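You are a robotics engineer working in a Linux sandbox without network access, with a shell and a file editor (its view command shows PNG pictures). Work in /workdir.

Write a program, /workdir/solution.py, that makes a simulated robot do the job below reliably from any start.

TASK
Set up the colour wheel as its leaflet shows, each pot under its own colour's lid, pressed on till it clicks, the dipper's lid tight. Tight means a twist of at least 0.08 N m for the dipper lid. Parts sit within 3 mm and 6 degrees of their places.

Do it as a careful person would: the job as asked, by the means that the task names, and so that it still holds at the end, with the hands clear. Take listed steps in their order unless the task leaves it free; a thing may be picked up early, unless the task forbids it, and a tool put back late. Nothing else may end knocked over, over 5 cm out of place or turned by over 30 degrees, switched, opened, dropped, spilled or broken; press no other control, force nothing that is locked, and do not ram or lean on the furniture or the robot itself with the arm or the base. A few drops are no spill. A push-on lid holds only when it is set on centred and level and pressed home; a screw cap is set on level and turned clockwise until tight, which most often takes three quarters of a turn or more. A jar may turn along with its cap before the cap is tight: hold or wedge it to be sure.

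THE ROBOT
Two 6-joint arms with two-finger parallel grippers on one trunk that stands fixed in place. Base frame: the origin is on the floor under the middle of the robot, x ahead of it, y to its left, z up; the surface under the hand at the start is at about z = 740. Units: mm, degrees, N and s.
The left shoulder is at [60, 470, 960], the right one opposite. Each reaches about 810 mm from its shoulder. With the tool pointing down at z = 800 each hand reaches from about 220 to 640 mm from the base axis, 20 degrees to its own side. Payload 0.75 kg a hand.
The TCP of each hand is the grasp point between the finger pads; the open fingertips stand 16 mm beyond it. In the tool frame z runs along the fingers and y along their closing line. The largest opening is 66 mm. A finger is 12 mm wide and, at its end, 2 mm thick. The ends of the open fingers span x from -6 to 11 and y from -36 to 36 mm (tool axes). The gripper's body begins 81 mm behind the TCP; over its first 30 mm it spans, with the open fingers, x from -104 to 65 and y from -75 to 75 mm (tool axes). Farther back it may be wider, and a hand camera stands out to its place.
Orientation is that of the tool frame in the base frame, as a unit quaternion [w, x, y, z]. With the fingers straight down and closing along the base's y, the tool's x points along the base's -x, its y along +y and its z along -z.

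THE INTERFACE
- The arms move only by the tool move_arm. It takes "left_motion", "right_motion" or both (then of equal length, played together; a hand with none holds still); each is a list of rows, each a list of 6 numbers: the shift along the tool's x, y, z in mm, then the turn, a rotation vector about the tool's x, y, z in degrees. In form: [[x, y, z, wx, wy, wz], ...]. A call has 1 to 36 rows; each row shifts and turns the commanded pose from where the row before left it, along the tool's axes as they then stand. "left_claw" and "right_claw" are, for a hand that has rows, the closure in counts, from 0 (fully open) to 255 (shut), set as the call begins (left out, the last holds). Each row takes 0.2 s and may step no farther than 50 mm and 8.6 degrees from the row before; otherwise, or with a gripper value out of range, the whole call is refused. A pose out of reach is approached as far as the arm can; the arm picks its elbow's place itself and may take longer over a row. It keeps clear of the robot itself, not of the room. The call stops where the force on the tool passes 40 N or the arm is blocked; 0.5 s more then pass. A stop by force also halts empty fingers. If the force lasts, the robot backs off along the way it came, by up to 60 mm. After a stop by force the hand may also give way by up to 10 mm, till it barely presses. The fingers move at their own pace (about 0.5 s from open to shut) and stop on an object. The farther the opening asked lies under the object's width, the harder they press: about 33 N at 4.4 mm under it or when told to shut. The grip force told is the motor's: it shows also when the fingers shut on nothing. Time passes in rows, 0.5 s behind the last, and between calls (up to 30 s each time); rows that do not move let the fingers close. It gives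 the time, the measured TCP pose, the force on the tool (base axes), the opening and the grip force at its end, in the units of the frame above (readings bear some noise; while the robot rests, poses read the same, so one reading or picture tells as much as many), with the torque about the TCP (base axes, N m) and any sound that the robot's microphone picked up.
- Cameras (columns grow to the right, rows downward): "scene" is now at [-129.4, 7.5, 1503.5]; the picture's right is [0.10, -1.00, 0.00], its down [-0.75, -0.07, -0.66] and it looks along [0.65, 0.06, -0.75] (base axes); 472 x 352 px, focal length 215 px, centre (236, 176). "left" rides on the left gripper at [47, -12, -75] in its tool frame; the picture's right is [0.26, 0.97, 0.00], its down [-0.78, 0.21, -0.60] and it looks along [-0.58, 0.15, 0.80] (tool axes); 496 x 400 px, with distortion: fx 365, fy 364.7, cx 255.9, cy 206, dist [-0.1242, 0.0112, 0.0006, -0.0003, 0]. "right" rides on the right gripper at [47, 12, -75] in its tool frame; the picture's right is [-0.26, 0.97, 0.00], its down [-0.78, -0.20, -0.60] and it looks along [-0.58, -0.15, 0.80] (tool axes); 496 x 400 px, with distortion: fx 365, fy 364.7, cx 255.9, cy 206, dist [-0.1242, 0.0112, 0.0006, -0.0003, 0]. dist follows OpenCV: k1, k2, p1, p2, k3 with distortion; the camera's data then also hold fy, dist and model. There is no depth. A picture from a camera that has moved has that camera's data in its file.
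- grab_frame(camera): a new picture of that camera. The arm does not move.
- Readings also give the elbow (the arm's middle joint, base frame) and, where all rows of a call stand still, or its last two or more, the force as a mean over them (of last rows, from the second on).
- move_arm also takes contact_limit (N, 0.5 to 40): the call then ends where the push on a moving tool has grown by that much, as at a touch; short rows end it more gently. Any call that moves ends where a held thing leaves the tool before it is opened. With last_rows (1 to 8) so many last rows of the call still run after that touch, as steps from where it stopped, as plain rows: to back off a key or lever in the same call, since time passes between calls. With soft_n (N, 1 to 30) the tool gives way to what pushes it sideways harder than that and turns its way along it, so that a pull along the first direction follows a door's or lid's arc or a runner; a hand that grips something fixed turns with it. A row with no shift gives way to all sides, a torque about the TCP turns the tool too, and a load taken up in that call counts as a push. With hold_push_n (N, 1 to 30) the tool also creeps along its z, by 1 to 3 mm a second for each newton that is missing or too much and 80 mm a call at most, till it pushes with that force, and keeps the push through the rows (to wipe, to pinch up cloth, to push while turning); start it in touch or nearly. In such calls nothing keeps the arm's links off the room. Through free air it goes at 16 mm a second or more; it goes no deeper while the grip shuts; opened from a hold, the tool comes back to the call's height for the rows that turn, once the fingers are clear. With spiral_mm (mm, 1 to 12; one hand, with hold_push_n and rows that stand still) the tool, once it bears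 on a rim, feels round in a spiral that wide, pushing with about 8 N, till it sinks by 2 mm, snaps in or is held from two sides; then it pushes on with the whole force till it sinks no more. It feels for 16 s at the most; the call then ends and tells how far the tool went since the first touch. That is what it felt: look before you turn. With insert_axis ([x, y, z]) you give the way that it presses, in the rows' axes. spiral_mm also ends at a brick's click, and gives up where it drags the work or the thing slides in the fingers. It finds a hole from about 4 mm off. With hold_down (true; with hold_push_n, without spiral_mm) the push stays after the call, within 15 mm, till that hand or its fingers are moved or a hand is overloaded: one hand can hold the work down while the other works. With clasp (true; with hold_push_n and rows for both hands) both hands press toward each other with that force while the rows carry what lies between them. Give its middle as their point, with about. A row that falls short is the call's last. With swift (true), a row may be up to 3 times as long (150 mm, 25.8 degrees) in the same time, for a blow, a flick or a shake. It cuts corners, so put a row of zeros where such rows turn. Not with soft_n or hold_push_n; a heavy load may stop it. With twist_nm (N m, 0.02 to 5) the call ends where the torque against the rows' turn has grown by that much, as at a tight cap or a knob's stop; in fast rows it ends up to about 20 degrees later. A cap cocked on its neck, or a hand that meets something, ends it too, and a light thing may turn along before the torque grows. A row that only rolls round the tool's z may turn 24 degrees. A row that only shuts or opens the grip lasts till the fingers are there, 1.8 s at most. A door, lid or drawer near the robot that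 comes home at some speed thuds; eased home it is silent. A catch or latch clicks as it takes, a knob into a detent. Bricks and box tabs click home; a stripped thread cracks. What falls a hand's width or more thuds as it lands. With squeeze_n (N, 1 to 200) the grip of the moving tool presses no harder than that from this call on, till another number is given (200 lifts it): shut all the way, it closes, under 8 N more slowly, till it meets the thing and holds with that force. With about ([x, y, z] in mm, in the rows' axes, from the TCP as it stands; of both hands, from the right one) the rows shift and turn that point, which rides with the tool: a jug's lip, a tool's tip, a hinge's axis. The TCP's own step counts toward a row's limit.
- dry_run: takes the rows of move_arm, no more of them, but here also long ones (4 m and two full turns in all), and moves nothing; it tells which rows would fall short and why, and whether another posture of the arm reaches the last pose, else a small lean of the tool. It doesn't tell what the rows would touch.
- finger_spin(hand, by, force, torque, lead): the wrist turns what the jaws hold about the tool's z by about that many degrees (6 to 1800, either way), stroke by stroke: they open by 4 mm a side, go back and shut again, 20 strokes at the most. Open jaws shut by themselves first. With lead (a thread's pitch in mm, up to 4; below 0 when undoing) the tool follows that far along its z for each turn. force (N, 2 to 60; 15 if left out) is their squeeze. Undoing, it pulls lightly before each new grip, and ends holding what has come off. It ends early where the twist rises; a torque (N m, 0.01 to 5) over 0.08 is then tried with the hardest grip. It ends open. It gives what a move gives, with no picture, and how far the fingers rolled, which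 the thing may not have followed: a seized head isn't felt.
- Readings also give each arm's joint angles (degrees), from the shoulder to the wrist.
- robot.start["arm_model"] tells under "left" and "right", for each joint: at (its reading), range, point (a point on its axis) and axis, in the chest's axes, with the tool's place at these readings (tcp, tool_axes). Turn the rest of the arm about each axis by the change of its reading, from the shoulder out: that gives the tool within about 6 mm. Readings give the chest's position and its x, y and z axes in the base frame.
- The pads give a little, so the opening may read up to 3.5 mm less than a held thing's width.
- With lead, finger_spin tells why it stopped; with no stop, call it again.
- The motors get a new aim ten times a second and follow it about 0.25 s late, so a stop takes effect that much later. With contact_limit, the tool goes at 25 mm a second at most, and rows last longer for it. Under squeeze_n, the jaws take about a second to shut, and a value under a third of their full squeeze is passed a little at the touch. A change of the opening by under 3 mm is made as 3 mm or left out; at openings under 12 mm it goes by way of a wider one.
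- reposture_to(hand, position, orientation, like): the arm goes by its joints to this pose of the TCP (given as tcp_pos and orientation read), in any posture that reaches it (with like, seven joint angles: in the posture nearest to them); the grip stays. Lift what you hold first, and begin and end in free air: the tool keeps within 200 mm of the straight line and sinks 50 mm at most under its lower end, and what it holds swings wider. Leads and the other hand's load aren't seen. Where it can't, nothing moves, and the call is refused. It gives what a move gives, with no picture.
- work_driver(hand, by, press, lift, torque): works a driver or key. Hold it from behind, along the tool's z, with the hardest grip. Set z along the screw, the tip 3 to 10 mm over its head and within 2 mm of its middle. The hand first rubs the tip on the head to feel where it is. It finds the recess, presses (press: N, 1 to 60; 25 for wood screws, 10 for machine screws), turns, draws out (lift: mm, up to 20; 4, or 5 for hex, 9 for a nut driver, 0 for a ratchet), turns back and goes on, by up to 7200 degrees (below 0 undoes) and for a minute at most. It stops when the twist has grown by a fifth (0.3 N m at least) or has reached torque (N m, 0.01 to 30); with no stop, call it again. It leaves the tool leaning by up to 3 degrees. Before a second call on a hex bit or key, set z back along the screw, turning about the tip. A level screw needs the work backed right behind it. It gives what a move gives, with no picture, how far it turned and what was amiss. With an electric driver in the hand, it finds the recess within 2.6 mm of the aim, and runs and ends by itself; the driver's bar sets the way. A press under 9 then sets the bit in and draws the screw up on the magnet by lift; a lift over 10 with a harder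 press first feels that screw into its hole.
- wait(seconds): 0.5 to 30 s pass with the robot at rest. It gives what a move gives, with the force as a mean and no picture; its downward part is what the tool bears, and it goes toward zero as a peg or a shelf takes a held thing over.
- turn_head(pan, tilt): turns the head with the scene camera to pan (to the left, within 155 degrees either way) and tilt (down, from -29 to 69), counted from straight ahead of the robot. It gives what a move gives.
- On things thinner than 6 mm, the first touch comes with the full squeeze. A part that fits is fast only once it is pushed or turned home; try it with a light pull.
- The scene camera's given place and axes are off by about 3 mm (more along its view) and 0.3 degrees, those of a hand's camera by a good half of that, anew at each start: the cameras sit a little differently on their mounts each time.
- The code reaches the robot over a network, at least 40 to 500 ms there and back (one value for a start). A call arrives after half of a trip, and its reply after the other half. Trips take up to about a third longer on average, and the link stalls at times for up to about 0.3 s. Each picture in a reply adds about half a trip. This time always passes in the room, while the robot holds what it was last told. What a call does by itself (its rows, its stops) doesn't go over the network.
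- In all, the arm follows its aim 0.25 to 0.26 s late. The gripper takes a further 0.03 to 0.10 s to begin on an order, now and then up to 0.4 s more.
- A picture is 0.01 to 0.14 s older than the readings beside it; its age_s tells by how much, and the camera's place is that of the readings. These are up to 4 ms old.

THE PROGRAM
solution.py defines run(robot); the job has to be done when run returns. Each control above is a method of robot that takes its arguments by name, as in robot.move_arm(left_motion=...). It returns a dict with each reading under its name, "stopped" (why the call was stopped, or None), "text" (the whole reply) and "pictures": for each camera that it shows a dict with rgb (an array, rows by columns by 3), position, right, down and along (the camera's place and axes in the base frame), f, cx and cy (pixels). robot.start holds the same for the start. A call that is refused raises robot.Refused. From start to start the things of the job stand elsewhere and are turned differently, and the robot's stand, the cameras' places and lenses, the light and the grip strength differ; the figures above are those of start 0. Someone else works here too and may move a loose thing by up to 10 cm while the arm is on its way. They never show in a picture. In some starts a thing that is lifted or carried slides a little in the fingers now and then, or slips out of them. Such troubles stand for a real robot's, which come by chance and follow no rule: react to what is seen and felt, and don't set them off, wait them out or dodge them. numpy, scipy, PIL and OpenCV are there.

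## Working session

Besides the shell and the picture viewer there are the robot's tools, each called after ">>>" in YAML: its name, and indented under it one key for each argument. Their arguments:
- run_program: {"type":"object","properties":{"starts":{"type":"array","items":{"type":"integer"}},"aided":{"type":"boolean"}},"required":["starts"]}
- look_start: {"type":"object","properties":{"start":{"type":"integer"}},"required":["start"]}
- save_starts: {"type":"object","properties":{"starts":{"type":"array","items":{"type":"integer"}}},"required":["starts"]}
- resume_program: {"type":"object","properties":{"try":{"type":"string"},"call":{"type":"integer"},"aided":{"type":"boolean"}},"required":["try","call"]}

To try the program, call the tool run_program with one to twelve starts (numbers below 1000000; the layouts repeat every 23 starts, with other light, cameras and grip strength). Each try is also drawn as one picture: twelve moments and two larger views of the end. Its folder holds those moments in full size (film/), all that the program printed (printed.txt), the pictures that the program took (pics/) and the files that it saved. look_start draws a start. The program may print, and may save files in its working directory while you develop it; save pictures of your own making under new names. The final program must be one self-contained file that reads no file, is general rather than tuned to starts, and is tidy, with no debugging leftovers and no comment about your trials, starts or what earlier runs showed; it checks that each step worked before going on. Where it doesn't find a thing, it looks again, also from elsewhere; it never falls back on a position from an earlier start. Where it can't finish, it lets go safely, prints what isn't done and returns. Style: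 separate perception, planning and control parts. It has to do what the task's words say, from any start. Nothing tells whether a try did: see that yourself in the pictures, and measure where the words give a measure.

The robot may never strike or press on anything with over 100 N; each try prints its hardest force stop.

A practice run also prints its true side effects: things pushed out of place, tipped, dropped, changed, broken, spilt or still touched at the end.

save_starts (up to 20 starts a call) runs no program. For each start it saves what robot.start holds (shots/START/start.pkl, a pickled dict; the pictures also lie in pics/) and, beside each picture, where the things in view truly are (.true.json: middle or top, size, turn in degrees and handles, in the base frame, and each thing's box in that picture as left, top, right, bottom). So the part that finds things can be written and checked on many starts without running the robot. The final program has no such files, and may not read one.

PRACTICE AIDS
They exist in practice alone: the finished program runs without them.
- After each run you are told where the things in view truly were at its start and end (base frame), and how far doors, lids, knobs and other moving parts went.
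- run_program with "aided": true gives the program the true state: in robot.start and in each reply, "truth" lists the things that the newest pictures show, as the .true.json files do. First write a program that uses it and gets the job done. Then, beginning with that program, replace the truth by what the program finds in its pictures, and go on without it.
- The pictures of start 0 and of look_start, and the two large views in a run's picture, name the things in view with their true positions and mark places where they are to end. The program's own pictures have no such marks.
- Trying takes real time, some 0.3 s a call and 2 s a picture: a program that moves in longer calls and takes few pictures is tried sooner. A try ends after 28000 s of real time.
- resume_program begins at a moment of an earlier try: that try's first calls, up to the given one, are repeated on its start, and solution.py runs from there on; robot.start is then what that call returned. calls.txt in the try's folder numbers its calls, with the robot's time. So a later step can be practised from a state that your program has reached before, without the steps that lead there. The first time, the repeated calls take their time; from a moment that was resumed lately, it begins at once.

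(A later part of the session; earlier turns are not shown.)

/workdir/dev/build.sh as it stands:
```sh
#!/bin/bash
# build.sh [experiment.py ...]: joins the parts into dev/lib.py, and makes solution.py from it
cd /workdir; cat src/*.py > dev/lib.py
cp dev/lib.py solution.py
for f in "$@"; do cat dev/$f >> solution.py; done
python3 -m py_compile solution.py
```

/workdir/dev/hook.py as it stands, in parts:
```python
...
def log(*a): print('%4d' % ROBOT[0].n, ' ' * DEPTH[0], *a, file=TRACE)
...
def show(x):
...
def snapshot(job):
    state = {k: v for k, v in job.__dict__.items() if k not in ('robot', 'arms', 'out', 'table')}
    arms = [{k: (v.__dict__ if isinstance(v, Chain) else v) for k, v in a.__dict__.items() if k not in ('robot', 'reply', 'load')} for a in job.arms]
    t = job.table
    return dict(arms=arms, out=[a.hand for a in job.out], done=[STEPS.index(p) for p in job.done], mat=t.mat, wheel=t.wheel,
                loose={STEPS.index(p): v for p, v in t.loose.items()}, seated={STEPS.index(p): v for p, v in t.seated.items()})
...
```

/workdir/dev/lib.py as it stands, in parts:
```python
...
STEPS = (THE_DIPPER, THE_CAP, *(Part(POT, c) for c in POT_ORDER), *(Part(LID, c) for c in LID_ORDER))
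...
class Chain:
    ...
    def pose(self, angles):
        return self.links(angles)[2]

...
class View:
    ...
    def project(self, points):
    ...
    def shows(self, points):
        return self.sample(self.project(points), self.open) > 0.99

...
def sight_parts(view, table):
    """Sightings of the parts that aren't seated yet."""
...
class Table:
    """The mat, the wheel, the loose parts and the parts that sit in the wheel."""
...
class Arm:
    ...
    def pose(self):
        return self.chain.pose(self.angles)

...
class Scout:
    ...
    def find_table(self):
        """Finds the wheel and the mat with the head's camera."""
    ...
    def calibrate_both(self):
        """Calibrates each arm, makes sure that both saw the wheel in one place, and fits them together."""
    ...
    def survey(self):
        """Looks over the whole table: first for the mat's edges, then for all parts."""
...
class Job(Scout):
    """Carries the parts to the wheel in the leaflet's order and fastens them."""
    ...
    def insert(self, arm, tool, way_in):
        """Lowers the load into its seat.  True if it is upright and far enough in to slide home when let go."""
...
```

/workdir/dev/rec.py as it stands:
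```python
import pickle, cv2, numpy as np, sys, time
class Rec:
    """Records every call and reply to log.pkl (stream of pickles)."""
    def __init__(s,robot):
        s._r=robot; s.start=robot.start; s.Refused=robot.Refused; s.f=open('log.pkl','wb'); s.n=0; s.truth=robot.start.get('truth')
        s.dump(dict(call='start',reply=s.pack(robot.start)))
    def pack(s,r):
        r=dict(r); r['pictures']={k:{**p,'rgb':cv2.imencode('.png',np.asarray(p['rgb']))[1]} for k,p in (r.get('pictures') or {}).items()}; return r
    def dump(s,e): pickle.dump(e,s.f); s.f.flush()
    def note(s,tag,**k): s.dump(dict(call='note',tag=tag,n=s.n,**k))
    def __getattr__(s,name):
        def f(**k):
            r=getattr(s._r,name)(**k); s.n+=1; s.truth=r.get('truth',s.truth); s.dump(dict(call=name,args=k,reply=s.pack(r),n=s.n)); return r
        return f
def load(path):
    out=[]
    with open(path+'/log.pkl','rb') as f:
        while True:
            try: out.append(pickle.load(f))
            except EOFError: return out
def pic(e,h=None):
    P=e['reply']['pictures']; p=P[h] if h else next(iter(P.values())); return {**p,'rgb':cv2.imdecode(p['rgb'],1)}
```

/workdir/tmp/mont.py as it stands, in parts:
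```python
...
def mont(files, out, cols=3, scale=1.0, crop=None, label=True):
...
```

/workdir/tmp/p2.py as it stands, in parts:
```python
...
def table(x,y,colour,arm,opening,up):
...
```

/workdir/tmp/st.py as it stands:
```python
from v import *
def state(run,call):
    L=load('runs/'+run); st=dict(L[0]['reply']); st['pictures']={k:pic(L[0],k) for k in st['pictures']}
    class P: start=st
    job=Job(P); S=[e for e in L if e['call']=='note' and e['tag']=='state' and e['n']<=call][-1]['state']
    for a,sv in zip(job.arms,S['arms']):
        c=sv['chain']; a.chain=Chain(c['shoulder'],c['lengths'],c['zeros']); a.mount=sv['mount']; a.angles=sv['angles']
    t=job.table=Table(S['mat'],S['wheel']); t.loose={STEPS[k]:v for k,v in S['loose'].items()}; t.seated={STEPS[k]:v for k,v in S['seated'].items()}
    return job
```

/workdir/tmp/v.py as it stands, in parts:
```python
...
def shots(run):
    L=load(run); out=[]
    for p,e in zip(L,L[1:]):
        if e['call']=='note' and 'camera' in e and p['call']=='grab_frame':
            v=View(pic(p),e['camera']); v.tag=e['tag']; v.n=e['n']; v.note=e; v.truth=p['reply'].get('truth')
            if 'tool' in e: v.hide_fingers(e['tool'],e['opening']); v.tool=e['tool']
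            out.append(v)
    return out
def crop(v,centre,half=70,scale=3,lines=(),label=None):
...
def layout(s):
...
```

>>> run_program:
  starts: [173,174,175,176,177,178,179,180,181,182,183,184]
  aided: false

```text
start 173: the program ran to its end; ended at 322 s after 180 calls; force stops 0; side effects: none; picture: runs/049_start173/film.png
truly, at the start (base frame, mm): colour wheel disc middle [518.0, -140.0, 760.0], turned -91.0 degrees; yellow paint pot middle [417.0, 204.0, 769.0], turned -29.0 degrees; orange paint pot middle [582.0, 76.0, 769.0], turned 145.0 degrees; red paint pot middle [344.0, 48.0, 757.0], turned 93.0 degrees; pink paint pot middle [655.0, -189.0, 769.0], turned 99.0 degrees; purple paint pot middle [358.0, -216.0, 757.0], turned -125.0 degrees; blue paint pot middle [501.0, 87.0, 769.0], turned -21.0 degrees; teal paint pot middle [479.0, 3.0, 769.0], turned -156.0 degrees; green paint pot middle [354.0, 103.0, 757.0], turned -132.0 degrees; water dipper middle [539.0, 238.0, 777.0], turned 121.0 degrees; yellow pot lid middle [459.0, -513.0, 757.0], turned -15.0 degrees; orange pot lid middle [278.0, -378.0, 745.0], turned 125.0 degrees; red pot lid middle [672.0, -290.0, 757.0], turned -167.0 degrees; pink pot lid middle [407.0, -293.0, 757.0], turned 177.0 degrees; purple pot lid middle [561.0, -347.0, 757.0], turned -58.0 degrees; blue pot lid middle [346.0, -310.0, 745.0], turned -23.0 degrees
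truly, at the end (base frame, mm): colour wheel disc middle [518.0, -140.0, 760.0], turned -91.0 degrees; yellow paint pot middle [417.0, 204.0, 769.0], turned -29.0 degrees; orange paint pot middle [582.0, 76.0, 769.0], turned 145.0 degrees; red paint pot middle [344.0, 48.0, 757.0], turned 93.0 degrees; pink paint pot middle [655.0, -189.0, 769.0], turned 99.0 degrees; purple paint pot middle [358.0, -216.0, 757.0], turned -125.0 degrees; blue paint pot middle [501.0, 87.0, 769.0], turned -21.0 degrees; teal paint pot middle [479.0, 3.0, 769.0], turned -156.0 degrees; green paint pot middle [354.0, 103.0, 757.0], turned -132.0 degrees; water dipper middle [539.0, 238.0, 777.0], turned 121.0 degrees; yellow pot lid middle [459.0, -513.0, 757.0], turned -15.0 degrees; orange pot lid middle [278.0, -378.0, 745.0], turned 125.0 degrees; red pot lid middle [672.0, -290.0, 757.0], turned -167.0 degrees; pink pot lid middle [407.0, -293.0, 757.0], turned 177.0 degrees; purple pot lid middle [561.0, -347.0, 757.0], turned -58.0 degrees; blue pot lid middle [346.0, -310.0, 745.0], turned -23.0 degrees
Stopped: the orange lid could not be found.
Not done: dipper, dipper lid, pink pot, red pot, orange pot, yellow pot, green pot, teal pot, blue pot, purple pot, green lid, teal lid, blue lid, purple lid, pink lid, red lid, orange lid, yellow lid

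start 174: the program ran to its end; ended at 1593 s after 848 calls; force stops 0; side effects: none; picture: runs/049_start174/film.png
truly, at the start (base frame, mm): colour wheel disc middle [510.0, -40.0, 760.0], turned -90.0 degrees; yellow paint pot middle [445.0, 110.0, 769.0], turned -67.0 degrees; orange paint pot middle [654.0, 154.0, 769.0], turned -171.0 degrees; red paint pot middle [347.0, 115.0, 755.0], turned -91.0 degrees; pink paint pot middle [645.0, 91.0, 769.0], turned 51.0 degrees; purple paint pot middle [377.0, 163.0, 757.0], turned 70.0 degrees; blue paint pot middle [334.0, 379.0, 755.0], turned 102.0 degrees; teal paint pot middle [435.0, 279.0, 769.0], turned 75.0 degrees; green paint pot middle [453.0, 224.0, 769.0], turned -92.0 degrees; water dipper middle [538.0, 318.0, 777.0], turned -163.0 degrees; yellow pot lid middle [346.0, -403.0, 745.0], turned 119.0 degrees; orange pot lid middle [484.0, -418.0, 757.0], turned 156.0 degrees; red pot lid middle [633.0, -234.0, 757.0], turned -118.0 degrees; pink pot lid middle [327.0, -149.0, 745.0], turned 117.0 degrees; purple pot lid middle [563.0, -253.0, 757.0], turned -112.0 degrees; blue pot lid middle [349.0, -240.0, 745.0], turned -147.0 degrees
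truly, at the end (base frame, mm): colour wheel disc middle [510.0, -39.0, 760.0], turned -90.0 degrees; yellow paint pot middle [578.0, -39.0, 774.0], turned -148.0 degrees; orange paint pot middle [558.0, -88.0, 774.0], turned 146.0 degrees; red paint pot middle [510.0, -107.0, 774.0], turned 70.0 degrees; pink paint pot middle [462.0, -87.0, 774.0], turned -19.0 degrees; purple paint pot middle [443.0, -38.0, 774.0], turned 81.0 degrees; blue paint pot middle [463.0, 10.0, 774.0], turned -165.0 degrees; teal paint pot middle [511.0, 29.0, 774.0], turned 94.0 degrees; green paint pot middle [558.0, 9.0, 774.0], turned -33.0 degrees; water dipper middle [510.0, -39.0, 782.0], turned 148.0 degrees; orange pot lid middle [558.0, -88.0, 790.0], turned 165.0 degrees; red pot lid middle [510.0, -107.0, 790.0], turned -98.0 degrees; pink pot lid middle [462.0, -87.0, 790.0], turned 97.0 degrees; purple pot lid middle [443.0, -38.0, 790.0], turned -81.0 degrees; blue pot lid middle [463.0, 10.0, 790.0], turned -88.0 degrees; teal pot lid middle [511.0, 29.0, 790.0], turned 152.0 degrees

start 175: the program ran to its end; ended at 1278 s after 888 calls; force stops 0; side effects: none; picture: runs/049_start175/film.png
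truly, at the start (base frame, mm): colour wheel disc middle [510.0, 60.0, 760.0], turned -90.0 degrees; yellow paint pot middle [349.0, 236.0, 755.0], turned -88.0 degrees; orange paint pot middle [628.0, 266.0, 769.0], turned 82.0 degrees; red paint pot middle [509.0, 330.0, 769.0], turned -93.0 degrees; pink paint pot middle [665.0, 184.0, 769.0], turned -49.0 degrees; purple paint pot middle [359.0, -29.0, 757.0], turned -165.0 degrees; blue paint pot middle [444.0, 421.0, 769.0], turned -95.0 degrees; teal paint pot middle [376.0, 183.0, 757.0], turned -5.0 degrees; green paint pot middle [500.0, 386.0, 769.0], turned -34.0 degrees; water dipper middle [594.0, 356.0, 777.0], turned 25.0 degrees; yellow pot lid middle [491.0, -285.0, 757.0], turned -116.0 degrees; orange pot lid middle [281.0, -240.0, 745.0], turned -97.0 degrees; red pot lid middle [641.0, -115.0, 757.0], turned 139.0 degrees; pink pot lid middle [433.0, -90.0, 757.0], turned -90.0 degrees; purple pot lid middle [569.0, -90.0, 757.0], turned -90.0 degrees; blue pot lid middle [407.0, -146.0, 757.0], turned -13.0 degrees
truly, at the end (base frame, mm): colour wheel disc middle [510.0, 60.0, 760.0], turned -90.0 degrees; yellow paint pot middle [578.0, 60.0, 774.0], turned 160.0 degrees; orange paint pot middle [558.0, 12.0, 774.0], turned 42.0 degrees; water dipper middle [510.0, 60.0, 782.0], turned -30.0 degrees; yellow pot lid middle [578.0, 60.0, 790.0], turned -56.0 degrees; orange pot lid middle [558.0, 12.0, 790.0], turned 34.0 degrees; purple pot lid middle [442.0, 60.0, 790.0], turned -70.0 degrees; blue pot lid middle [462.0, 108.0, 790.0], turned 13.0 degrees; green pot lid middle [558.0, 108.0, 790.0], turned -59.0 degrees; dipper lid middle [510.0, 60.0, 805.0], turned 29.0 degrees

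start 176: the program ran to its end; ended at 1280 s after 817 calls; force stops 0; side effects: none; picture: runs/049_start176/film.png
truly, at the start (base frame, mm): colour wheel disc middle [510.0, 10.0, 760.0], turned -90.0 degrees; yellow paint pot middle [337.0, 257.0, 757.0], turned 135.0 degrees; orange paint pot middle [640.0, 154.0, 769.0], turned 148.0 degrees; red paint pot middle [504.0, 270.0, 769.0], turned 81.0 degrees; pink paint pot middle [632.0, 207.0, 769.0], turned 76.0 degrees; purple paint pot middle [357.0, -63.0, 757.0], turned -107.0 degrees; blue paint pot middle [487.0, 199.0, 769.0], turned 53.0 degrees; teal paint pot middle [349.0, 335.0, 757.0], turned -131.0 degrees; green paint pot middle [376.0, 161.0, 757.0], turned 165.0 degrees; water dipper middle [571.0, 385.0, 777.0], turned -34.0 degrees; yellow pot lid middle [448.0, -343.0, 757.0], turned -156.0 degrees; orange pot lid middle [500.0, -364.0, 757.0], turned -178.0 degrees; red pot lid middle [569.0, -206.0, 757.0], turned -90.0 degrees; pink pot lid middle [413.0, -121.0, 757.0], turned -3.0 degrees; purple pot lid middle [599.0, -149.0, 757.0], turned 139.0 degrees; blue pot lid middle [433.0, -206.0, 757.0], turned -90.0 degrees
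truly, at the end (base frame, mm): colour wheel disc middle [510.0, 10.0, 760.0], turned -90.0 degrees; yellow paint pot middle [578.0, 10.0, 774.0], turned 34.0 degrees; orange paint pot middle [559.0, -38.0, 774.0], turned 118.0 degrees; water dipper middle [510.0, 10.0, 782.0], turned -92.0 degrees; yellow pot lid middle [578.0, 10.0, 790.0], turned -112.0 degrees; orange pot lid middle [559.0, -38.0, 790.0], turned 170.0 degrees; red pot lid middle [510.0, -58.0, 790.0], turned -91.0 degrees; pink pot lid middle [462.0, -38.0, 790.0], turned -4.0 degrees; purple pot lid middle [442.0, 11.0, 790.0], turned 158.0 degrees; blue pot lid middle [462.0, 58.0, 790.0], turned -121.0 degrees; teal pot lid middle [510.0, 78.0, 790.0], turned -30.0 degrees; green pot lid middle [558.0, 58.0, 790.0], turned 45.0 degrees; dipper lid middle [510.0, 10.0, 805.0], turned 28.0 degrees

start 177: the program ran to its end; ended at 1366 s after 786 calls; force stops 0; side effects: none; picture: runs/049_start177/film.png
truly, at the start (base frame, mm): colour wheel disc middle [510.0, 60.0, 760.0], turned -90.0 degrees; yellow paint pot middle [374.0, 309.0, 757.0], turned 71.0 degrees; orange paint pot middle [641.0, 270.0, 769.0], turned -74.0 degrees; red paint pot middle [363.0, 256.0, 757.0], turned -99.0 degrees; pink paint pot middle [663.0, 133.0, 769.0], turned -122.0 degrees; purple paint pot middle [411.0, 414.0, 769.0], turned -158.0 degrees; blue paint pot middle [505.0, 241.0, 769.0], turned 3.0 degrees; teal paint pot middle [464.0, 388.0, 769.0], turned 90.0 degrees; green paint pot middle [494.0, 288.0, 769.0], turned 171.0 degrees; water dipper middle [617.0, 377.0, 777.0], turned 18.0 degrees; yellow pot lid middle [354.0, -189.0, 745.0], turned 166.0 degrees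; orange pot lid middle [318.0, -279.0, 745.0], turned 170.0 degrees; red pot lid middle [621.0, -98.0, 757.0], turned 29.0 degrees; pink pot lid middle [487.0, -93.0, 757.0], turned -155.0 degrees; purple pot lid middle [546.0, -106.0, 757.0], turned 164.0 degrees; blue pot lid middle [318.0, -19.0, 745.0], turned 111.0 degrees
truly, at the end (base frame, mm): colour wheel disc middle [511.0, 59.0, 760.0], turned -90.0 degrees; yellow paint pot middle [579.0, 59.0, 774.0], turned -20.0 degrees; orange paint pot middle [559.0, 11.0, 774.0], turned -85.0 degrees; water dipper middle [511.0, 59.0, 782.0], turned -30.0 degrees; yellow pot lid middle [579.0, 59.0, 790.0], turned -176.0 degrees; orange pot lid middle [559.0, 11.0, 790.0], turned 59.0 degrees; red pot lid middle [512.0, -9.0, 790.0], turned 21.0 degrees; pink pot lid middle [463.0, 11.0, 790.0], turned -145.0 degrees; purple pot lid middle [443.0, 59.0, 790.0], turned 172.0 degrees; blue pot lid middle [463.0, 107.0, 790.0], turned 130.0 degrees; teal pot lid middle [511.0, 127.0, 790.0], turned -50.0 degrees; green pot lid middle [559.0, 107.0, 790.0], turned -167.0 degrees; dipper lid middle [511.0, 59.0, 805.0], turned 49.0 degrees

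start 178: the program ran to its end; ended at 1225 s after 796 calls; force stops 0; side effects: none; picture: runs/049_start178/film.png
truly, at the start (base frame, mm): colour wheel disc middle [510.0, -40.0, 760.0], turned -90.0 degrees; yellow paint pot middle [475.0, 188.0, 769.0], turned -15.0 degrees; orange paint pot middle [592.0, 145.0, 769.0], turned 88.0 degrees; red paint pot middle [471.0, 313.0, 769.0], turned -103.0 degrees; pink paint pot middle [646.0, 127.0, 769.0], turned 58.0 degrees; purple paint pot middle [373.0, 160.0, 757.0], turned -139.0 degrees; blue paint pot middle [399.0, 290.0, 769.0], turned 161.0 degrees; teal paint pot middle [471.0, 92.0, 769.0], turned 168.0 degrees; green paint pot middle [398.0, 231.0, 769.0], turned 167.0 degrees; water dipper middle [609.0, 297.0, 777.0], turned -28.0 degrees; yellow pot lid middle [442.0, -262.0, 757.0], turned -64.0 degrees; orange pot lid middle [454.0, -344.0, 757.0], turned 68.0 degrees; red pot lid middle [667.0, -176.0, 757.0], turned -161.0 degrees; pink pot lid middle [433.0, -190.0, 757.0], turned -90.0 degrees; purple pot lid middle [664.0, -70.0, 757.0], turned 140.0 degrees; blue pot lid middle [352.0, -186.0, 745.0], turned -95.0 degrees
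truly, at the end (base frame, mm): colour wheel disc middle [510.0, -39.0, 760.0], turned -90.0 degrees; yellow paint pot middle [579.0, -39.0, 774.0], turned -83.0 degrees; red paint pot middle [510.0, -107.0, 774.0], turned -126.0 degrees; pink paint pot middle [462.0, -88.0, 774.0], turned 33.0 degrees; purple paint pot middle [442.0, -39.0, 774.0], turned 171.0 degrees; blue paint pot middle [463.0, 9.0, 774.0], turned 102.0 degrees; teal paint pot middle [510.0, 29.0, 774.0], turned 169.0 degrees; green paint pot middle [559.0, 8.0, 774.0], turned 102.0 degrees; water dipper middle [510.0, -39.0, 782.0], turned -91.0 degrees; orange pot lid middle [559.0, -87.0, 790.0], turned 59.0 degrees; red pot lid middle [510.0, -107.0, 790.0], turned -172.0 degrees; pink pot lid middle [462.0, -88.0, 790.0], turned -79.0 degrees; purple pot lid middle [442.0, -39.0, 790.0], turned -161.0 degrees; blue pot lid middle [463.0, 9.0, 790.0], turned -45.0 degrees; teal pot lid middle [510.0, 29.0, 790.0], turned 151.0 degrees; green pot lid middle [559.0, 8.0, 790.0], turned -35.0 degrees

start 179: the program ran to its end; ended at 1114 s after 787 calls; force stops 0; side effects: none; picture: runs/049_start179/film.png
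truly, at the start (base frame, mm): colour wheel disc middle [510.0, -40.0, 760.0], turned -90.0 degrees; yellow paint pot middle [344.0, 214.0, 757.0], turned -5.0 degrees; orange paint pot middle [633.0, 131.0, 769.0], turned -46.0 degrees; red paint pot middle [481.0, 235.0, 769.0], turned -34.0 degrees; pink paint pot middle [641.0, 183.0, 769.0], turned 98.0 degrees; purple paint pot middle [482.0, 145.0, 769.0], turned 105.0 degrees; blue paint pot middle [494.0, 294.0, 769.0], turned 25.0 degrees; teal paint pot middle [378.0, 84.0, 757.0], turned 163.0 degrees; green paint pot middle [426.0, 290.0, 769.0], turned -89.0 degrees; water dipper middle [573.0, 327.0, 777.0], turned 58.0 degrees; yellow pot lid middle [396.0, -336.0, 757.0], turned 9.0 degrees; orange pot lid middle [502.0, -352.0, 757.0], turned -140.0 degrees; red pot lid middle [625.0, -258.0, 757.0], turned 119.0 degrees; pink pot lid middle [337.0, -130.0, 745.0], turned -171.0 degrees; purple pot lid middle [650.0, -159.0, 757.0], turned -87.0 degrees; blue pot lid middle [268.0, -120.0, 745.0], turned 136.0 degrees
truly, at the end (base frame, mm): colour wheel disc middle [511.0, -40.0, 760.0], turned -90.0 degrees; yellow paint pot middle [579.0, -40.0, 774.0], turned -26.0 degrees; orange paint pot middle [559.0, -88.0, 774.0], turned -65.0 degrees; red paint pot middle [511.0, -108.0, 774.0], turned -63.0 degrees; pink paint pot middle [463.0, -87.0, 774.0], turned 80.0 degrees; purple paint pot middle [443.0, -40.0, 774.0], turned 76.0 degrees; blue paint pot middle [463.0, 8.0, 774.0], turned -4.0 degrees; teal paint pot middle [511.0, 28.0, 774.0], turned 145.0 degrees; green paint pot middle [559.0, 9.0, 774.0], turned -170.0 degrees; water dipper middle [511.0, -40.0, 782.0], turned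 29.0 degrees; yellow pot lid middle [579.0, -40.0, 790.0], turned 118.0 degrees; orange pot lid middle [559.0, -88.0, 790.0], turned -103.0 degrees; red pot lid middle [511.0, -108.0, 790.0], turned 140.0 degrees; pink pot lid middle [463.0, -87.0, 790.0], turned -171.0 degrees; purple pot lid middle [443.0, -40.0, 790.0], turned -68.0 degrees; blue pot lid middle [463.0, 8.0, 790.0], turned -173.0 degrees

start 180: the program ran to its end; ended at 1573 s after 930 calls; force stops 0; side effects: none; picture: runs/049_start180/film.png
truly, at the start (base frame, mm): colour wheel disc middle [518.0, -23.0, 760.0], turned -91.0 degrees; yellow paint pot middle [480.0, 344.0, 769.0], turned -98.0 degrees; orange paint pot middle [564.0, 180.0, 769.0], turned 20.0 degrees; red paint pot middle [485.0, 144.0, 769.0], turned 170.0 degrees; pink paint pot middle [635.0, 173.0, 769.0], turned -127.0 degrees; purple paint pot middle [422.0, 118.0, 769.0], turned -71.0 degrees; blue paint pot middle [508.0, 203.0, 769.0], turned 79.0 degrees; teal paint pot middle [360.0, 223.0, 757.0], turned 109.0 degrees; green paint pot middle [369.0, 151.0, 757.0], turned 15.0 degrees; water dipper middle [617.0, 288.0, 777.0], turned -25.0 degrees; yellow pot lid middle [453.0, -340.0, 757.0], turned -91.0 degrees; orange pot lid middle [461.0, -402.0, 757.0], turned 159.0 degrees; red pot lid middle [660.0, -160.0, 757.0], turned 114.0 degrees; pink pot lid middle [326.0, -196.0, 745.0], turned 168.0 degrees; purple pot lid middle [653.0, -238.0, 757.0], turned 38.0 degrees; blue pot lid middle [436.0, -175.0, 757.0], turned 77.0 degrees
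truly, at the end (base frame, mm): colour wheel disc middle [519.0, -23.0, 760.0], turned -91.0 degrees; yellow paint pot middle [587.0, -24.0, 774.0], turned -176.0 degrees; red paint pot middle [518.0, -91.0, 774.0], turned 126.0 degrees; pink paint pot middle [470.0, -70.0, 774.0], turned -145.0 degrees; purple paint pot middle [451.0, -21.0, 774.0], turned -91.0 degrees; blue paint pot middle [472.0, 26.0, 774.0], turned 59.0 degrees; teal paint pot middle [521.0, 45.0, 774.0], turned 140.0 degrees; green paint pot middle [568.0, 24.0, 774.0], turned 59.0 degrees; water dipper middle [519.0, -23.0, 782.0], turned -31.0 degrees; yellow pot lid middle [587.0, -24.0, 790.0], turned 19.0 degrees; orange pot lid middle [567.0, -72.0, 790.0], turned -131.0 degrees; red pot lid middle [518.0, -91.0, 790.0], turned 102.0 degrees; pink pot lid middle [470.0, -70.0, 790.0], turned 166.0 degrees; purple pot lid middle [451.0, -21.0, 790.0], turned 66.0 degrees; blue pot lid middle [472.0, 26.0, 790.0], turned 115.0 degrees; teal pot lid middle [521.0, 45.0, 790.0], turned 70.0 degrees

start 181: the program ran to its end; ended at 1315 s after 812 calls; force stops 0; side effects: none; picture: runs/049_start181/film.png
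truly, at the start (base frame, mm): colour wheel disc middle [510.0, -140.0, 760.0], turned -90.0 degrees; yellow paint pot middle [488.0, 9.0, 769.0], turned 6.0 degrees; orange paint pot middle [662.0, -29.0, 769.0], turned -25.0 degrees; red paint pot middle [488.0, 88.0, 769.0], turned 122.0 degrees; pink paint pot middle [645.0, -108.0, 769.0], turned 112.0 degrees; purple paint pot middle [406.0, 56.0, 769.0], turned -179.0 degrees; blue paint pot middle [431.0, 155.0, 769.0], turned 88.0 degrees; teal paint pot middle [374.0, 112.0, 757.0], turned 43.0 degrees; green paint pot middle [352.0, 219.0, 755.0], turned -92.0 degrees; water dipper middle [558.0, 200.0, 777.0], turned -179.0 degrees; yellow pot lid middle [463.0, -415.0, 757.0], turned -109.0 degrees; orange pot lid middle [334.0, -450.0, 745.0], turned -133.0 degrees; red pot lid middle [655.0, -300.0, 757.0], turned 158.0 degrees; pink pot lid middle [274.0, -206.0, 745.0], turned -125.0 degrees; purple pot lid middle [573.0, -320.0, 757.0], turned -133.0 degrees; blue pot lid middle [433.0, -356.0, 757.0], turned -90.0 degrees
truly, at the end (base frame, mm): colour wheel disc middle [511.0, -139.0, 760.0], turned -90.0 degrees; yellow paint pot middle [579.0, -140.0, 774.0], turned -15.0 degrees; orange paint pot middle [558.0, -188.0, 774.0], turned 175.0 degrees; red paint pot middle [510.0, -207.0, 774.0], turned 72.0 degrees; pink paint pot middle [462.0, -187.0, 774.0], turned 147.0 degrees; purple paint pot middle [443.0, -139.0, 774.0], turned 139.0 degrees; blue paint pot middle [462.0, -91.0, 774.0], turned 48.0 degrees; teal paint pot middle [511.0, -71.0, 774.0], turned 42.0 degrees; green paint pot middle [558.0, -91.0, 774.0], turned -29.0 degrees; water dipper middle [510.0, -139.0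, 782.0], turned 150.0 degrees; yellow pot lid middle [579.0, -140.0, 790.0], turned -49.0 degrees; orange pot lid middle [558.0, -188.0, 790.0], turned -114.0 degrees; red pot lid middle [510.0, -207.0, 790.0], turned 178.0 degrees; pink pot lid middle [462.0, -187.0, 790.0], turned 166.0 degrees; purple pot lid middle [443.0, -139.0, 790.0], turned -113.0 degrees; blue pot lid middle [462.0, -91.0, 790.0], turned -61.0 degrees

start 182: the program ran to its end; ended at 1587 s after 886 calls; force stops 0; side effects: none; picture: runs/049_start182/film.png
truly, at the start (base frame, mm): colour wheel disc middle [517.0, 40.0, 760.0], turned -91.0 degrees; yellow paint pot middle [471.0, 227.0, 769.0], turned -148.0 degrees; orange paint pot middle [669.0, 68.0, 769.0], turned 70.0 degrees; red paint pot middle [409.0, 274.0, 769.0], turned 81.0 degrees; pink paint pot middle [661.0, 185.0, 769.0], turned -146.0 degrees; purple paint pot middle [359.0, 351.0, 755.0], turned 90.0 degrees; blue paint pot middle [460.0, 378.0, 769.0], turned -95.0 degrees; teal paint pot middle [335.0, 297.0, 757.0], turned 26.0 degrees; green paint pot middle [443.0, 323.0, 769.0], turned -91.0 degrees; water dipper middle [546.0, 395.0, 777.0], turned -58.0 degrees; yellow pot lid middle [393.0, -220.0, 753.0], turned -81.0 degrees; orange pot lid middle [479.0, -315.0, 757.0], turned -130.0 degrees; red pot lid middle [608.0, -164.0, 757.0], turned -11.0 degrees; pink pot lid middle [274.0, -48.0, 745.0], turned -121.0 degrees; purple pot lid middle [666.0, -95.0, 757.0], turned 84.0 degrees; blue pot lid middle [364.0, -21.0, 745.0], turned -19.0 degrees
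truly, at the end (base frame, mm): colour wheel disc middle [518.0, 39.0, 760.0], turned -90.0 degrees; yellow paint pot middle [586.0, 38.0, 774.0], turned -102.0 degrees; orange paint pot middle [566.0, -9.0, 774.0], turned -72.0 degrees; water dipper middle [518.0, 39.0, 782.0], turned -92.0 degrees; yellow pot lid middle [586.0, 38.0, 790.0], turned 22.0 degrees; orange pot lid middle [566.0, -9.0, 790.0], turned 168.0 degrees; red pot lid middle [517.0, -29.0, 790.0], turned -11.0 degrees; pink pot lid middle [469.0, -8.0, 790.0], turned -162.0 degrees; purple pot lid middle [450.0, 40.0, 790.0], turned 144.0 degrees; blue pot lid middle [470.0, 87.0, 790.0], turned 0.0 degrees; teal pot lid middle [518.0, 107.0, 790.0], turned -31.0 degrees; green pot lid middle [566.0, 86.0, 790.0], turned -39.0 degrees; dipper lid middle [518.0, 39.0, 805.0], turned 15.0 degrees

start 183: the program ran to its end; ended at 1426 s after 823 calls; force stops 0; side effects: none; picture: runs/049_start183/film.png
truly, at the start (base frame, mm): colour wheel disc middle [510.0, -140.0, 760.0], turned -90.0 degrees; yellow paint pot middle [377.0, 160.0, 757.0], turned 22.0 degrees; orange paint pot middle [553.0, 50.0, 769.0], turned -178.0 degrees; red paint pot middle [361.0, 63.0, 757.0], turned -29.0 degrees; pink paint pot middle [655.0, -100.0, 769.0], turned 123.0 degrees; purple paint pot middle [436.0, 168.0, 769.0], turned -179.0 degrees; blue paint pot middle [365.0, 228.0, 755.0], turned 88.0 degrees; teal paint pot middle [453.0, 19.0, 769.0], turned 58.0 degrees; green paint pot middle [454.0, 224.0, 769.0], turned -56.0 degrees; water dipper middle [640.0, 101.0, 777.0], turned 156.0 degrees; yellow pot lid middle [351.0, -362.0, 745.0], turned -122.0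 degrees; orange pot lid middle [460.0, -404.0, 757.0], turned 152.0 degrees; red pot lid middle [632.0, -290.0, 757.0], turned -142.0 degrees; pink pot lid middle [386.0, -291.0, 752.0], turned -121.0 degrees; purple pot lid middle [590.0, -351.0, 757.0], turned -45.0 degrees; blue pot lid middle [510.0, -326.0, 757.0], turned -171.0 degrees
truly, at the end (base frame, mm): colour wheel disc middle [511.0, -139.0, 760.0], turned -90.0 degrees; yellow paint pot middle [579.0, -139.0, 774.0], turned -29.0 degrees; orange paint pot middle [558.0, -187.0, 774.0], turned 151.0 degrees; red paint pot middle [511.0, -208.0, 774.0], turned -49.0 degrees; pink paint pot middle [462.0, -187.0, 774.0], turned 151.0 degrees; purple paint pot middle [443.0, -139.0, 774.0], turned 122.0 degrees; blue paint pot middle [462.0, -91.0, 774.0], turned -94.0 degrees; teal paint pot middle [511.0, -71.0, 774.0], turned 69.0 degrees; green paint pot middle [559.0, -91.0, 774.0], turned -127.0 degrees; water dipper middle [510.0, -139.0, 782.0], turned 150.0 degrees; yellow pot lid middle [579.0, -139.0, 790.0], turned 178.0 degrees; orange pot lid middle [558.0, -187.0, 790.0], turned 173.0 degrees; red pot lid middle [511.0, -208.0, 790.0], turned -132.0 degrees; pink pot lid middle [462.0, -187.0, 790.0], turned -93.0 degrees; purple pot lid middle [443.0, -139.0, 790.0], turned -25.0 degrees; blue pot lid middle [462.0, -91.0, 790.0], turned -151.0 degrees

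start 184: the program ran to its end; ended at 1367 s after 833 calls; force stops 0; side effects: none; picture: runs/049_start184/film.png
truly, at the start (base frame, mm): colour wheel disc middle [510.0, 60.0, 760.0], turned -90.0 degrees; yellow paint pot middle [450.0, 260.0, 769.0], turned -123.0 degrees; orange paint pot middle [628.0, 281.0, 769.0], turned -147.0 degrees; red paint pot middle [454.0, 404.0, 769.0], turned -104.0 degrees; pink paint pot middle [653.0, 107.0, 769.0], turned -71.0 degrees; purple paint pot middle [399.0, 198.0, 769.0], turned -167.0 degrees; blue paint pot middle [400.0, 396.0, 769.0], turned 170.0 degrees; teal paint pot middle [438.0, 317.0, 769.0], turned 11.0 degrees; green paint pot middle [344.0, 302.0, 757.0], turned 43.0 degrees; water dipper middle [639.0, 360.0, 777.0], turned 64.0 degrees; yellow pot lid middle [326.0, -266.0, 745.0], turned -18.0 degrees; orange pot lid middle [443.0, -296.0, 757.0], turned 68.0 degrees; red pot lid middle [645.0, -132.0, 757.0], turned -36.0 degrees; pink pot lid middle [388.0, -81.0, 753.0], turned 71.0 degrees; purple pot lid middle [542.0, -81.0, 757.0], turned 103.0 degrees; blue pot lid middle [433.0, -156.0, 757.0], turned -90.0 degrees
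truly, at the end (base frame, mm): colour wheel disc middle [510.0, 60.0, 760.0], turned -90.0 degrees; yellow paint pot middle [578.0, 61.0, 774.0], turned -79.0 degrees; orange paint pot middle [558.0, 12.0, 774.0], turned -157.0 degrees; water dipper middle [510.0, 60.0, 782.0], turned 28.0 degrees; yellow pot lid middle [578.0, 61.0, 790.0], turned -7.0 degrees; orange pot lid middle [558.0, 12.0, 790.0], turned -177.0 degrees; red pot lid middle [510.0, -8.0, 790.0], turned -36.0 degrees; pink pot lid middle [462.0, 13.0, 790.0], turned -63.0 degrees; purple pot lid middle [442.0, 60.0, 790.0], turned 113.0 degrees; blue pot lid middle [462.0, 109.0, 790.0], turned -48.0 degrees; teal pot lid middle [510.0, 128.0, 790.0], turned 17.0 degrees; green pot lid middle [558.0, 108.0, 790.0], turned -179.0 degrees; dipper lid middle [510.0, 60.0, 805.0], turned -22.0 degrees
```

```bash
cd /workdir; ls runs/049_start173/pics | wc -l; ls runs/049_start173/pics | tail -8; cat runs/049_start173/pics/$(ls runs/049_start173/pics | grep json | tail -1) | head -c 900; echo; cat tmp/c1.py | head -60
```

```text
168
201_right.json
201_right.png
203_right.json
203_right.png
205_right.json
205_right.png
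207_right.json
207_right.png
{"position": [518.0, -575.5, 1046.9], "right": [0.5725, 0.817, -0.0693], "down": [0.7711, -0.5077, 0.3842], "along": [0.2787, -0.2733, -0.9206], "f": 365.0, "cx": 255.9, "cy": 206.0, "fy": 364.7, "dist": [-0.1242, 0.0112, 0.0006, -0.0003, 0], "model": "radial", "age_s": 0.042}
from v import *
import lib,sys
class Replay:
    class Refused(Exception): pass
    def __init__(s,L):
        s.L=[e for e in L if e['call']!='note']; s.i=0; s.start=s.un(s.L[0])
    def un(s,e):
        r=dict(e['reply']); r['pictures']={k:pic(e,k) for k in r['pictures']}; return r
    def __getattr__(s,name):
        def f(**k):
            s.i+=1; e=s.L[s.i]
            assert e['call']==name,(s.i,e['call'],name)
            return s.un(e)
        return f
if __name__=='__main__':
  for run in sys.argv[1:]:
    R=Replay(load('runs/'+run)); job=Job(R)
    fa=lib.fit_arms
    def f(models,wheel):
        r=fa(models,wheel); print(R.i,[len(m.sightings) for m in models],'seen',wheel[:3,3],'%.1f'%np.degrees(heading(wheel[:3,0])),'fit',r[1][:3,3],'misfit %.2f'%r[2]); return r
    lib.fit_arms=f
    job.find_table(); print(job.table.wheel[:3,3]); job.calibrate_both()
    lib.fit_arms=fa
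    for a in job.arms: print(np.degrees(a.chain.zeros),a.chain.shoulder-a.read_chain.shoulder,a.chain.lengths-a.read_chain.lengths)
```

```bash
cd /workdir; cat > dev/x_sv.py <<'EOF'

def _run(robot):
    job = Job(robot)
    try:
        job.find_table(); job.calibrate_both(); job.survey()
    except Stuck as e: print('stuck', e)
    robot.note('state', part=0, state=snapshot(job))
    for p in STEPS: log('loose', str(p), show(job.table.loose.get(p)))
EOF
dev/build.sh hook.py x_sv.py; cat tmp/mont.py 2>/dev/null | head -20; ls dev/mont.py tmp/mont.py
```

```text
import sys, cv2, numpy as np
def mont(files, out, cols=3, scale=1.0, crop=None, label=True):
    ims=[]
    for f in files:
        im=cv2.imread(f) if isinstance(f,str) else f
        if crop: im=im[crop[1]:crop[3],crop[0]:crop[2]]
        im=cv2.resize(im,None,fx=scale,fy=scale,interpolation=cv2.INTER_CUBIC)
        if label and isinstance(f,str):
            cv2.putText(im,'/'.join(f.split('/')[-3::2]),(3,12),0,0.4,(0,0,255),1)
        ims.append(im)
    h=max(i.shape[0] for i in ims); w=max(i.shape[1] for i in ims)
    rows=(len(ims)+cols-1)//cols
    M=np.zeros((rows*h,cols*w,3),np.uint8)
    for k,i in enumerate(ims):
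        r,c=divmod(k,cols); M[r*h:r*h+i.shape[0],c*w:c*w+i.shape[1]]=i
    cv2.imwrite(out,M)
if __name__=='__main__':
    mont(sys.argv[4:],sys.argv[1],int(sys.argv[2]),float(sys.argv[3]))
tmp/mont.pyls: cannot access 'dev/mont.py': No such file or directory
```

>>> run_program:
  starts: [173]
  aided: true

```text
start 173: the program ran to its end; ended at 312 s after 176 calls; force stops 0; side effects: none; picture: runs/050_start173/film.png
truly, at the start (base frame, mm): colour wheel disc middle [518.0, -140.0, 760.0], turned -91.0 degrees; yellow paint pot middle [417.0, 204.0, 769.0], turned -29.0 degrees; orange paint pot middle [582.0, 76.0, 769.0], turned 145.0 degrees; red paint pot middle [344.0, 48.0, 757.0], turned 93.0 degrees; pink paint pot middle [655.0, -189.0, 769.0], turned 99.0 degrees; purple paint pot middle [358.0, -216.0, 757.0], turned -125.0 degrees; blue paint pot middle [501.0, 87.0, 769.0], turned -21.0 degrees; teal paint pot middle [479.0, 3.0, 769.0], turned -156.0 degrees; green paint pot middle [354.0, 103.0, 757.0], turned -132.0 degrees; water dipper middle [539.0, 238.0, 777.0], turned 121.0 degrees; yellow pot lid middle [459.0, -513.0, 757.0], turned -15.0 degrees; orange pot lid middle [278.0, -378.0, 745.0], turned 125.0 degrees; red pot lid middle [672.0, -290.0, 757.0], turned -167.0 degrees; pink pot lid middle [407.0, -293.0, 757.0], turned 177.0 degrees; purple pot lid middle [561.0, -347.0, 757.0], turned -58.0 degrees; blue pot lid middle [346.0, -310.0, 745.0], turned -23.0 degrees
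truly, at the end (base frame, mm): colour wheel disc middle [518.0, -140.0, 760.0], turned -91.0 degrees; yellow paint pot middle [417.0, 204.0, 769.0], turned -29.0 degrees; orange paint pot middle [582.0, 76.0, 769.0], turned 145.0 degrees; red paint pot middle [344.0, 48.0, 757.0], turned 93.0 degrees; pink paint pot middle [655.0, -189.0, 769.0], turned 99.0 degrees; purple paint pot middle [358.0, -216.0, 757.0], turned -125.0 degrees; blue paint pot middle [501.0, 87.0, 769.0], turned -21.0 degrees; teal paint pot middle [479.0, 3.0, 769.0], turned -156.0 degrees; green paint pot middle [354.0, 103.0, 757.0], turned -132.0 degrees; water dipper middle [539.0, 238.0, 777.0], turned 121.0 degrees; yellow pot lid middle [459.0, -513.0, 757.0], turned -15.0 degrees; orange pot lid middle [278.0, -378.0, 745.0], turned 125.0 degrees; red pot lid middle [672.0, -290.0, 757.0], turned -167.0 degrees; pink pot lid middle [407.0, -293.0, 757.0], turned 177.0 degrees; purple pot lid middle [561.0, -347.0, 757.0], turned -58.0 degrees; blue pot lid middle [346.0, -310.0, 745.0], turned -23.0 degrees
stuck the orange lid could not be found
calls 176 cpu 41
```

```bash
cd /workdir; cat > tmp/s1.py <<'EOF'
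from st import *
import lib
run=sys.argv[1]; P=np.array(eval(sys.argv[2]),float)
L=load('runs/'+run); S=[e for e in L if e['call']=='note' and e['tag']=='state'][0]; t=Table(S['state']['mat'],S['state']['wheel'])
ims=[]
for v in shots('runs/'+run):
    if v.tag!='look_down' or v.n>S['n']: continue
    px=v.project(P[None])[0]
    if not(-20<px[0]<516 and -20<px[1]<420): continue
    s=[x for x in sight_parts(v,t) if np.linalg.norm(x.pose[:2,3]-P[:2])<20]
    print(v.n,px,'open',v.shows(P[None])[0],'dist %.0f'%np.linalg.norm(v.eye-P),[(str(x.part),round(x.quality,2)) for x in s])
    ims.append(crop(v,P,45,3,label=str(v.n)))
mont(ims,'tmp/o.png',5)
EOF
python3 tmp/s1.py 050_start173 "[278,-378,750]"; cp tmp/o.png tmp/o1.png; python3 tmp/s1.py 042_start167 "[299,-397,750]"; python3 -c "
import sys; sys.path.insert(0,'tmp'); from mont import mont; mont(['tmp/o1.png','tmp/o.png'],'tmp/o2.png',1,label=False)"
```

```text
76 [188.43  38.89] open True dist 314 [('yellow lid', np.float64(0.92))]
78 [359.95  44.21] open True dist 306 [('yellow lid', np.float64(1.0))]
94 [277.99  60.46] open True dist 300 [('yellow lid', np.float64(0.98))]
96 [123.74 -19.52] open False dist 342 []
158 [126.33  59.  ] open True dist 330 [('yellow lid', np.float64(1.0))]
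160 [250.92 141.56] open True dist 304 [('yellow lid', np.float64(1.0))]
170 [400.64  96.16] open False dist 311 []
60 [-18.89 396.16] open False dist 531 []
74 [160.92  71.9 ] open True dist 318 [('yellow lid', np.float64(0.83))]
76 [351.56  75.29] open True dist 302 [('yellow lid', np.float64(1.0))]
```

View /workdir/tmp/o2.png

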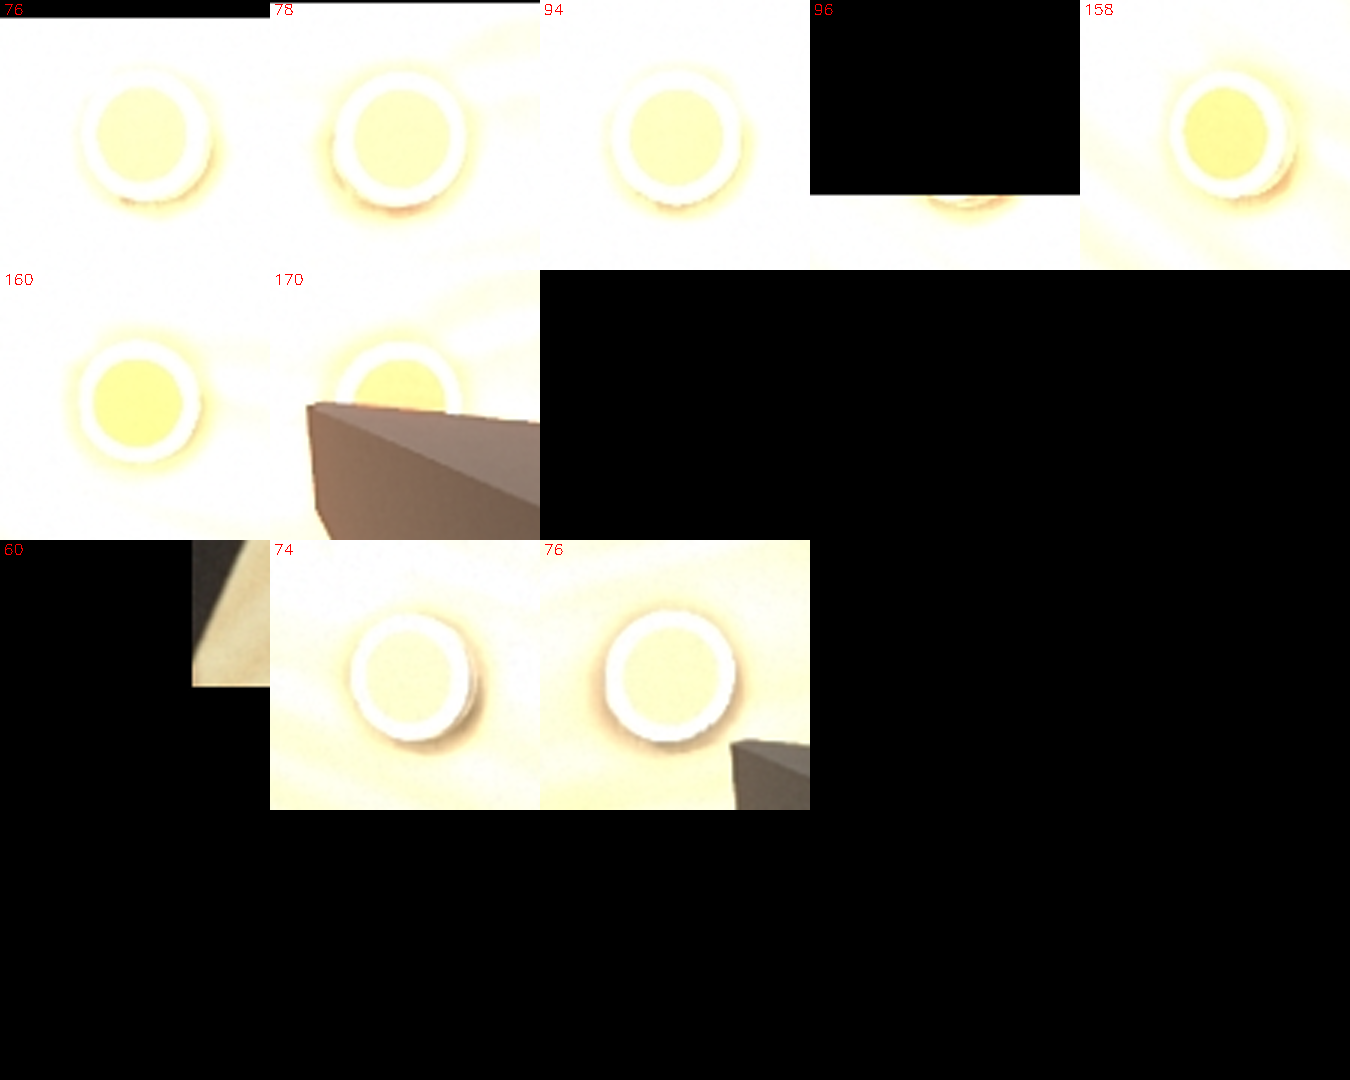

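```bash
cd /workdir; ls runs/042_start167 runs/049_start173; python3 - <<'EOF'
import sys; sys.path.insert(0,'tmp')
from v import *
T=layout(167%23)
print(type(T))
for x in (T if isinstance(T,tuple) else [T]):
    if isinstance(x,dict):
        for k,v in x.items(): print(k, v[:3,3] if hasattr(v,'shape') else v)
EOF
sed -n 40,60p tmp/v.py; grep -n "yellow lid\|orange lid" runs/042_start167/trace.txt | head -3 | cut -c1-150; tail -3 runs/042_start167/trace.txt
```

```text
runs/042_start167:
calls.txt
film
film.png
log.pkl
pics
printed.txt
solution.py
trace.txt

runs/049_start173:
calls.txt
film
film.png
pics
printed.txt
solution.py
<class 'lib.Table'>
    w=T['colour wheel disc']
    t=Table(frame(np.eye(3),[550,w['centre'][1],752]),frame(turn_z(rad(w['yaw'])),[*w['centre'][:2],769]))
    for n,e in T.items():
        if part_named(n): t.loose[part_named(n)]=true_pose(e)
    return t
def data(s):
    import pickle
    D=pickle.load(open('tmp/data%d.pkl'%s,'rb')); out=[]
    for d in D['V']:
        v=View({**d['png'],'rgb':cv2.imdecode(d['png']['rgb'],1)},d['camera']); v.hide_fingers(d['tool'],d['opening'])
        v.tag,v.n,v.truth,v.tool,v.hand=d['tag'],d['n'],d['truth'],d['tool'],d['hand']; out.append(v)
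    T=[e for v in out for e in v.truth if 'disc' in e['name']][0]
    return out,Table(frame(np.eye(3),[D['wheel'][0,3]+550-T['centre'][0],D['wheel'][1,3],752]),D['wheel']),D
DS=(100,101,103,105,112,113,114,92,99,109)
def truths(v):
    return {part_named(e['name']):true_pose(e) for e in v.truth if part_named(e['name'])}
def offset(V,t):
    T=[e for v in V if v.tag=='survey' for e in v.truth if 'disc' in e['name']][0]
    return np.r_[t.wheel[:2,3]-T['centre'][:2],0]
def hsv(c):
    return cv2.cvtColor(np.asarray(c,np.float32).reshape(1,-1,3),cv2.COLOR_RGB2HSV)[0]
577: 763  > install orange lid
578: 763   > carry orange lid
579: 765    < recognise orange lid [ 430.3 -482.1  761.9]<0.0@-13 = [ 430.6 -482.7  761.9]<0.0@-25
 943    !! right None snap [ 579.6 -137.9  812.1] [2.4, 1.1, 17.1] [-0.05, 0.17, 0.06] 0.0
 944   < press = True
 944  < install = None
```

```bash
cd /workdir; ls runs/042_start167/film; python3 - <<'EOF'
import sys,glob; sys.path.insert(0,'tmp')
from mont import mont
import cv2
im=cv2.imread('runs/042_start167/film.png'); print(im.shape)
EOF
```

```text
00_0s.png
01_50s.png
02_102s.png
03_184s.png
04_282s.png
05_438s.png
06_603s.png
07_787s.png
08_969s.png
09_1192s.png
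10_1471s.png
11_1788s.png
(1000, 1280, 3)
```

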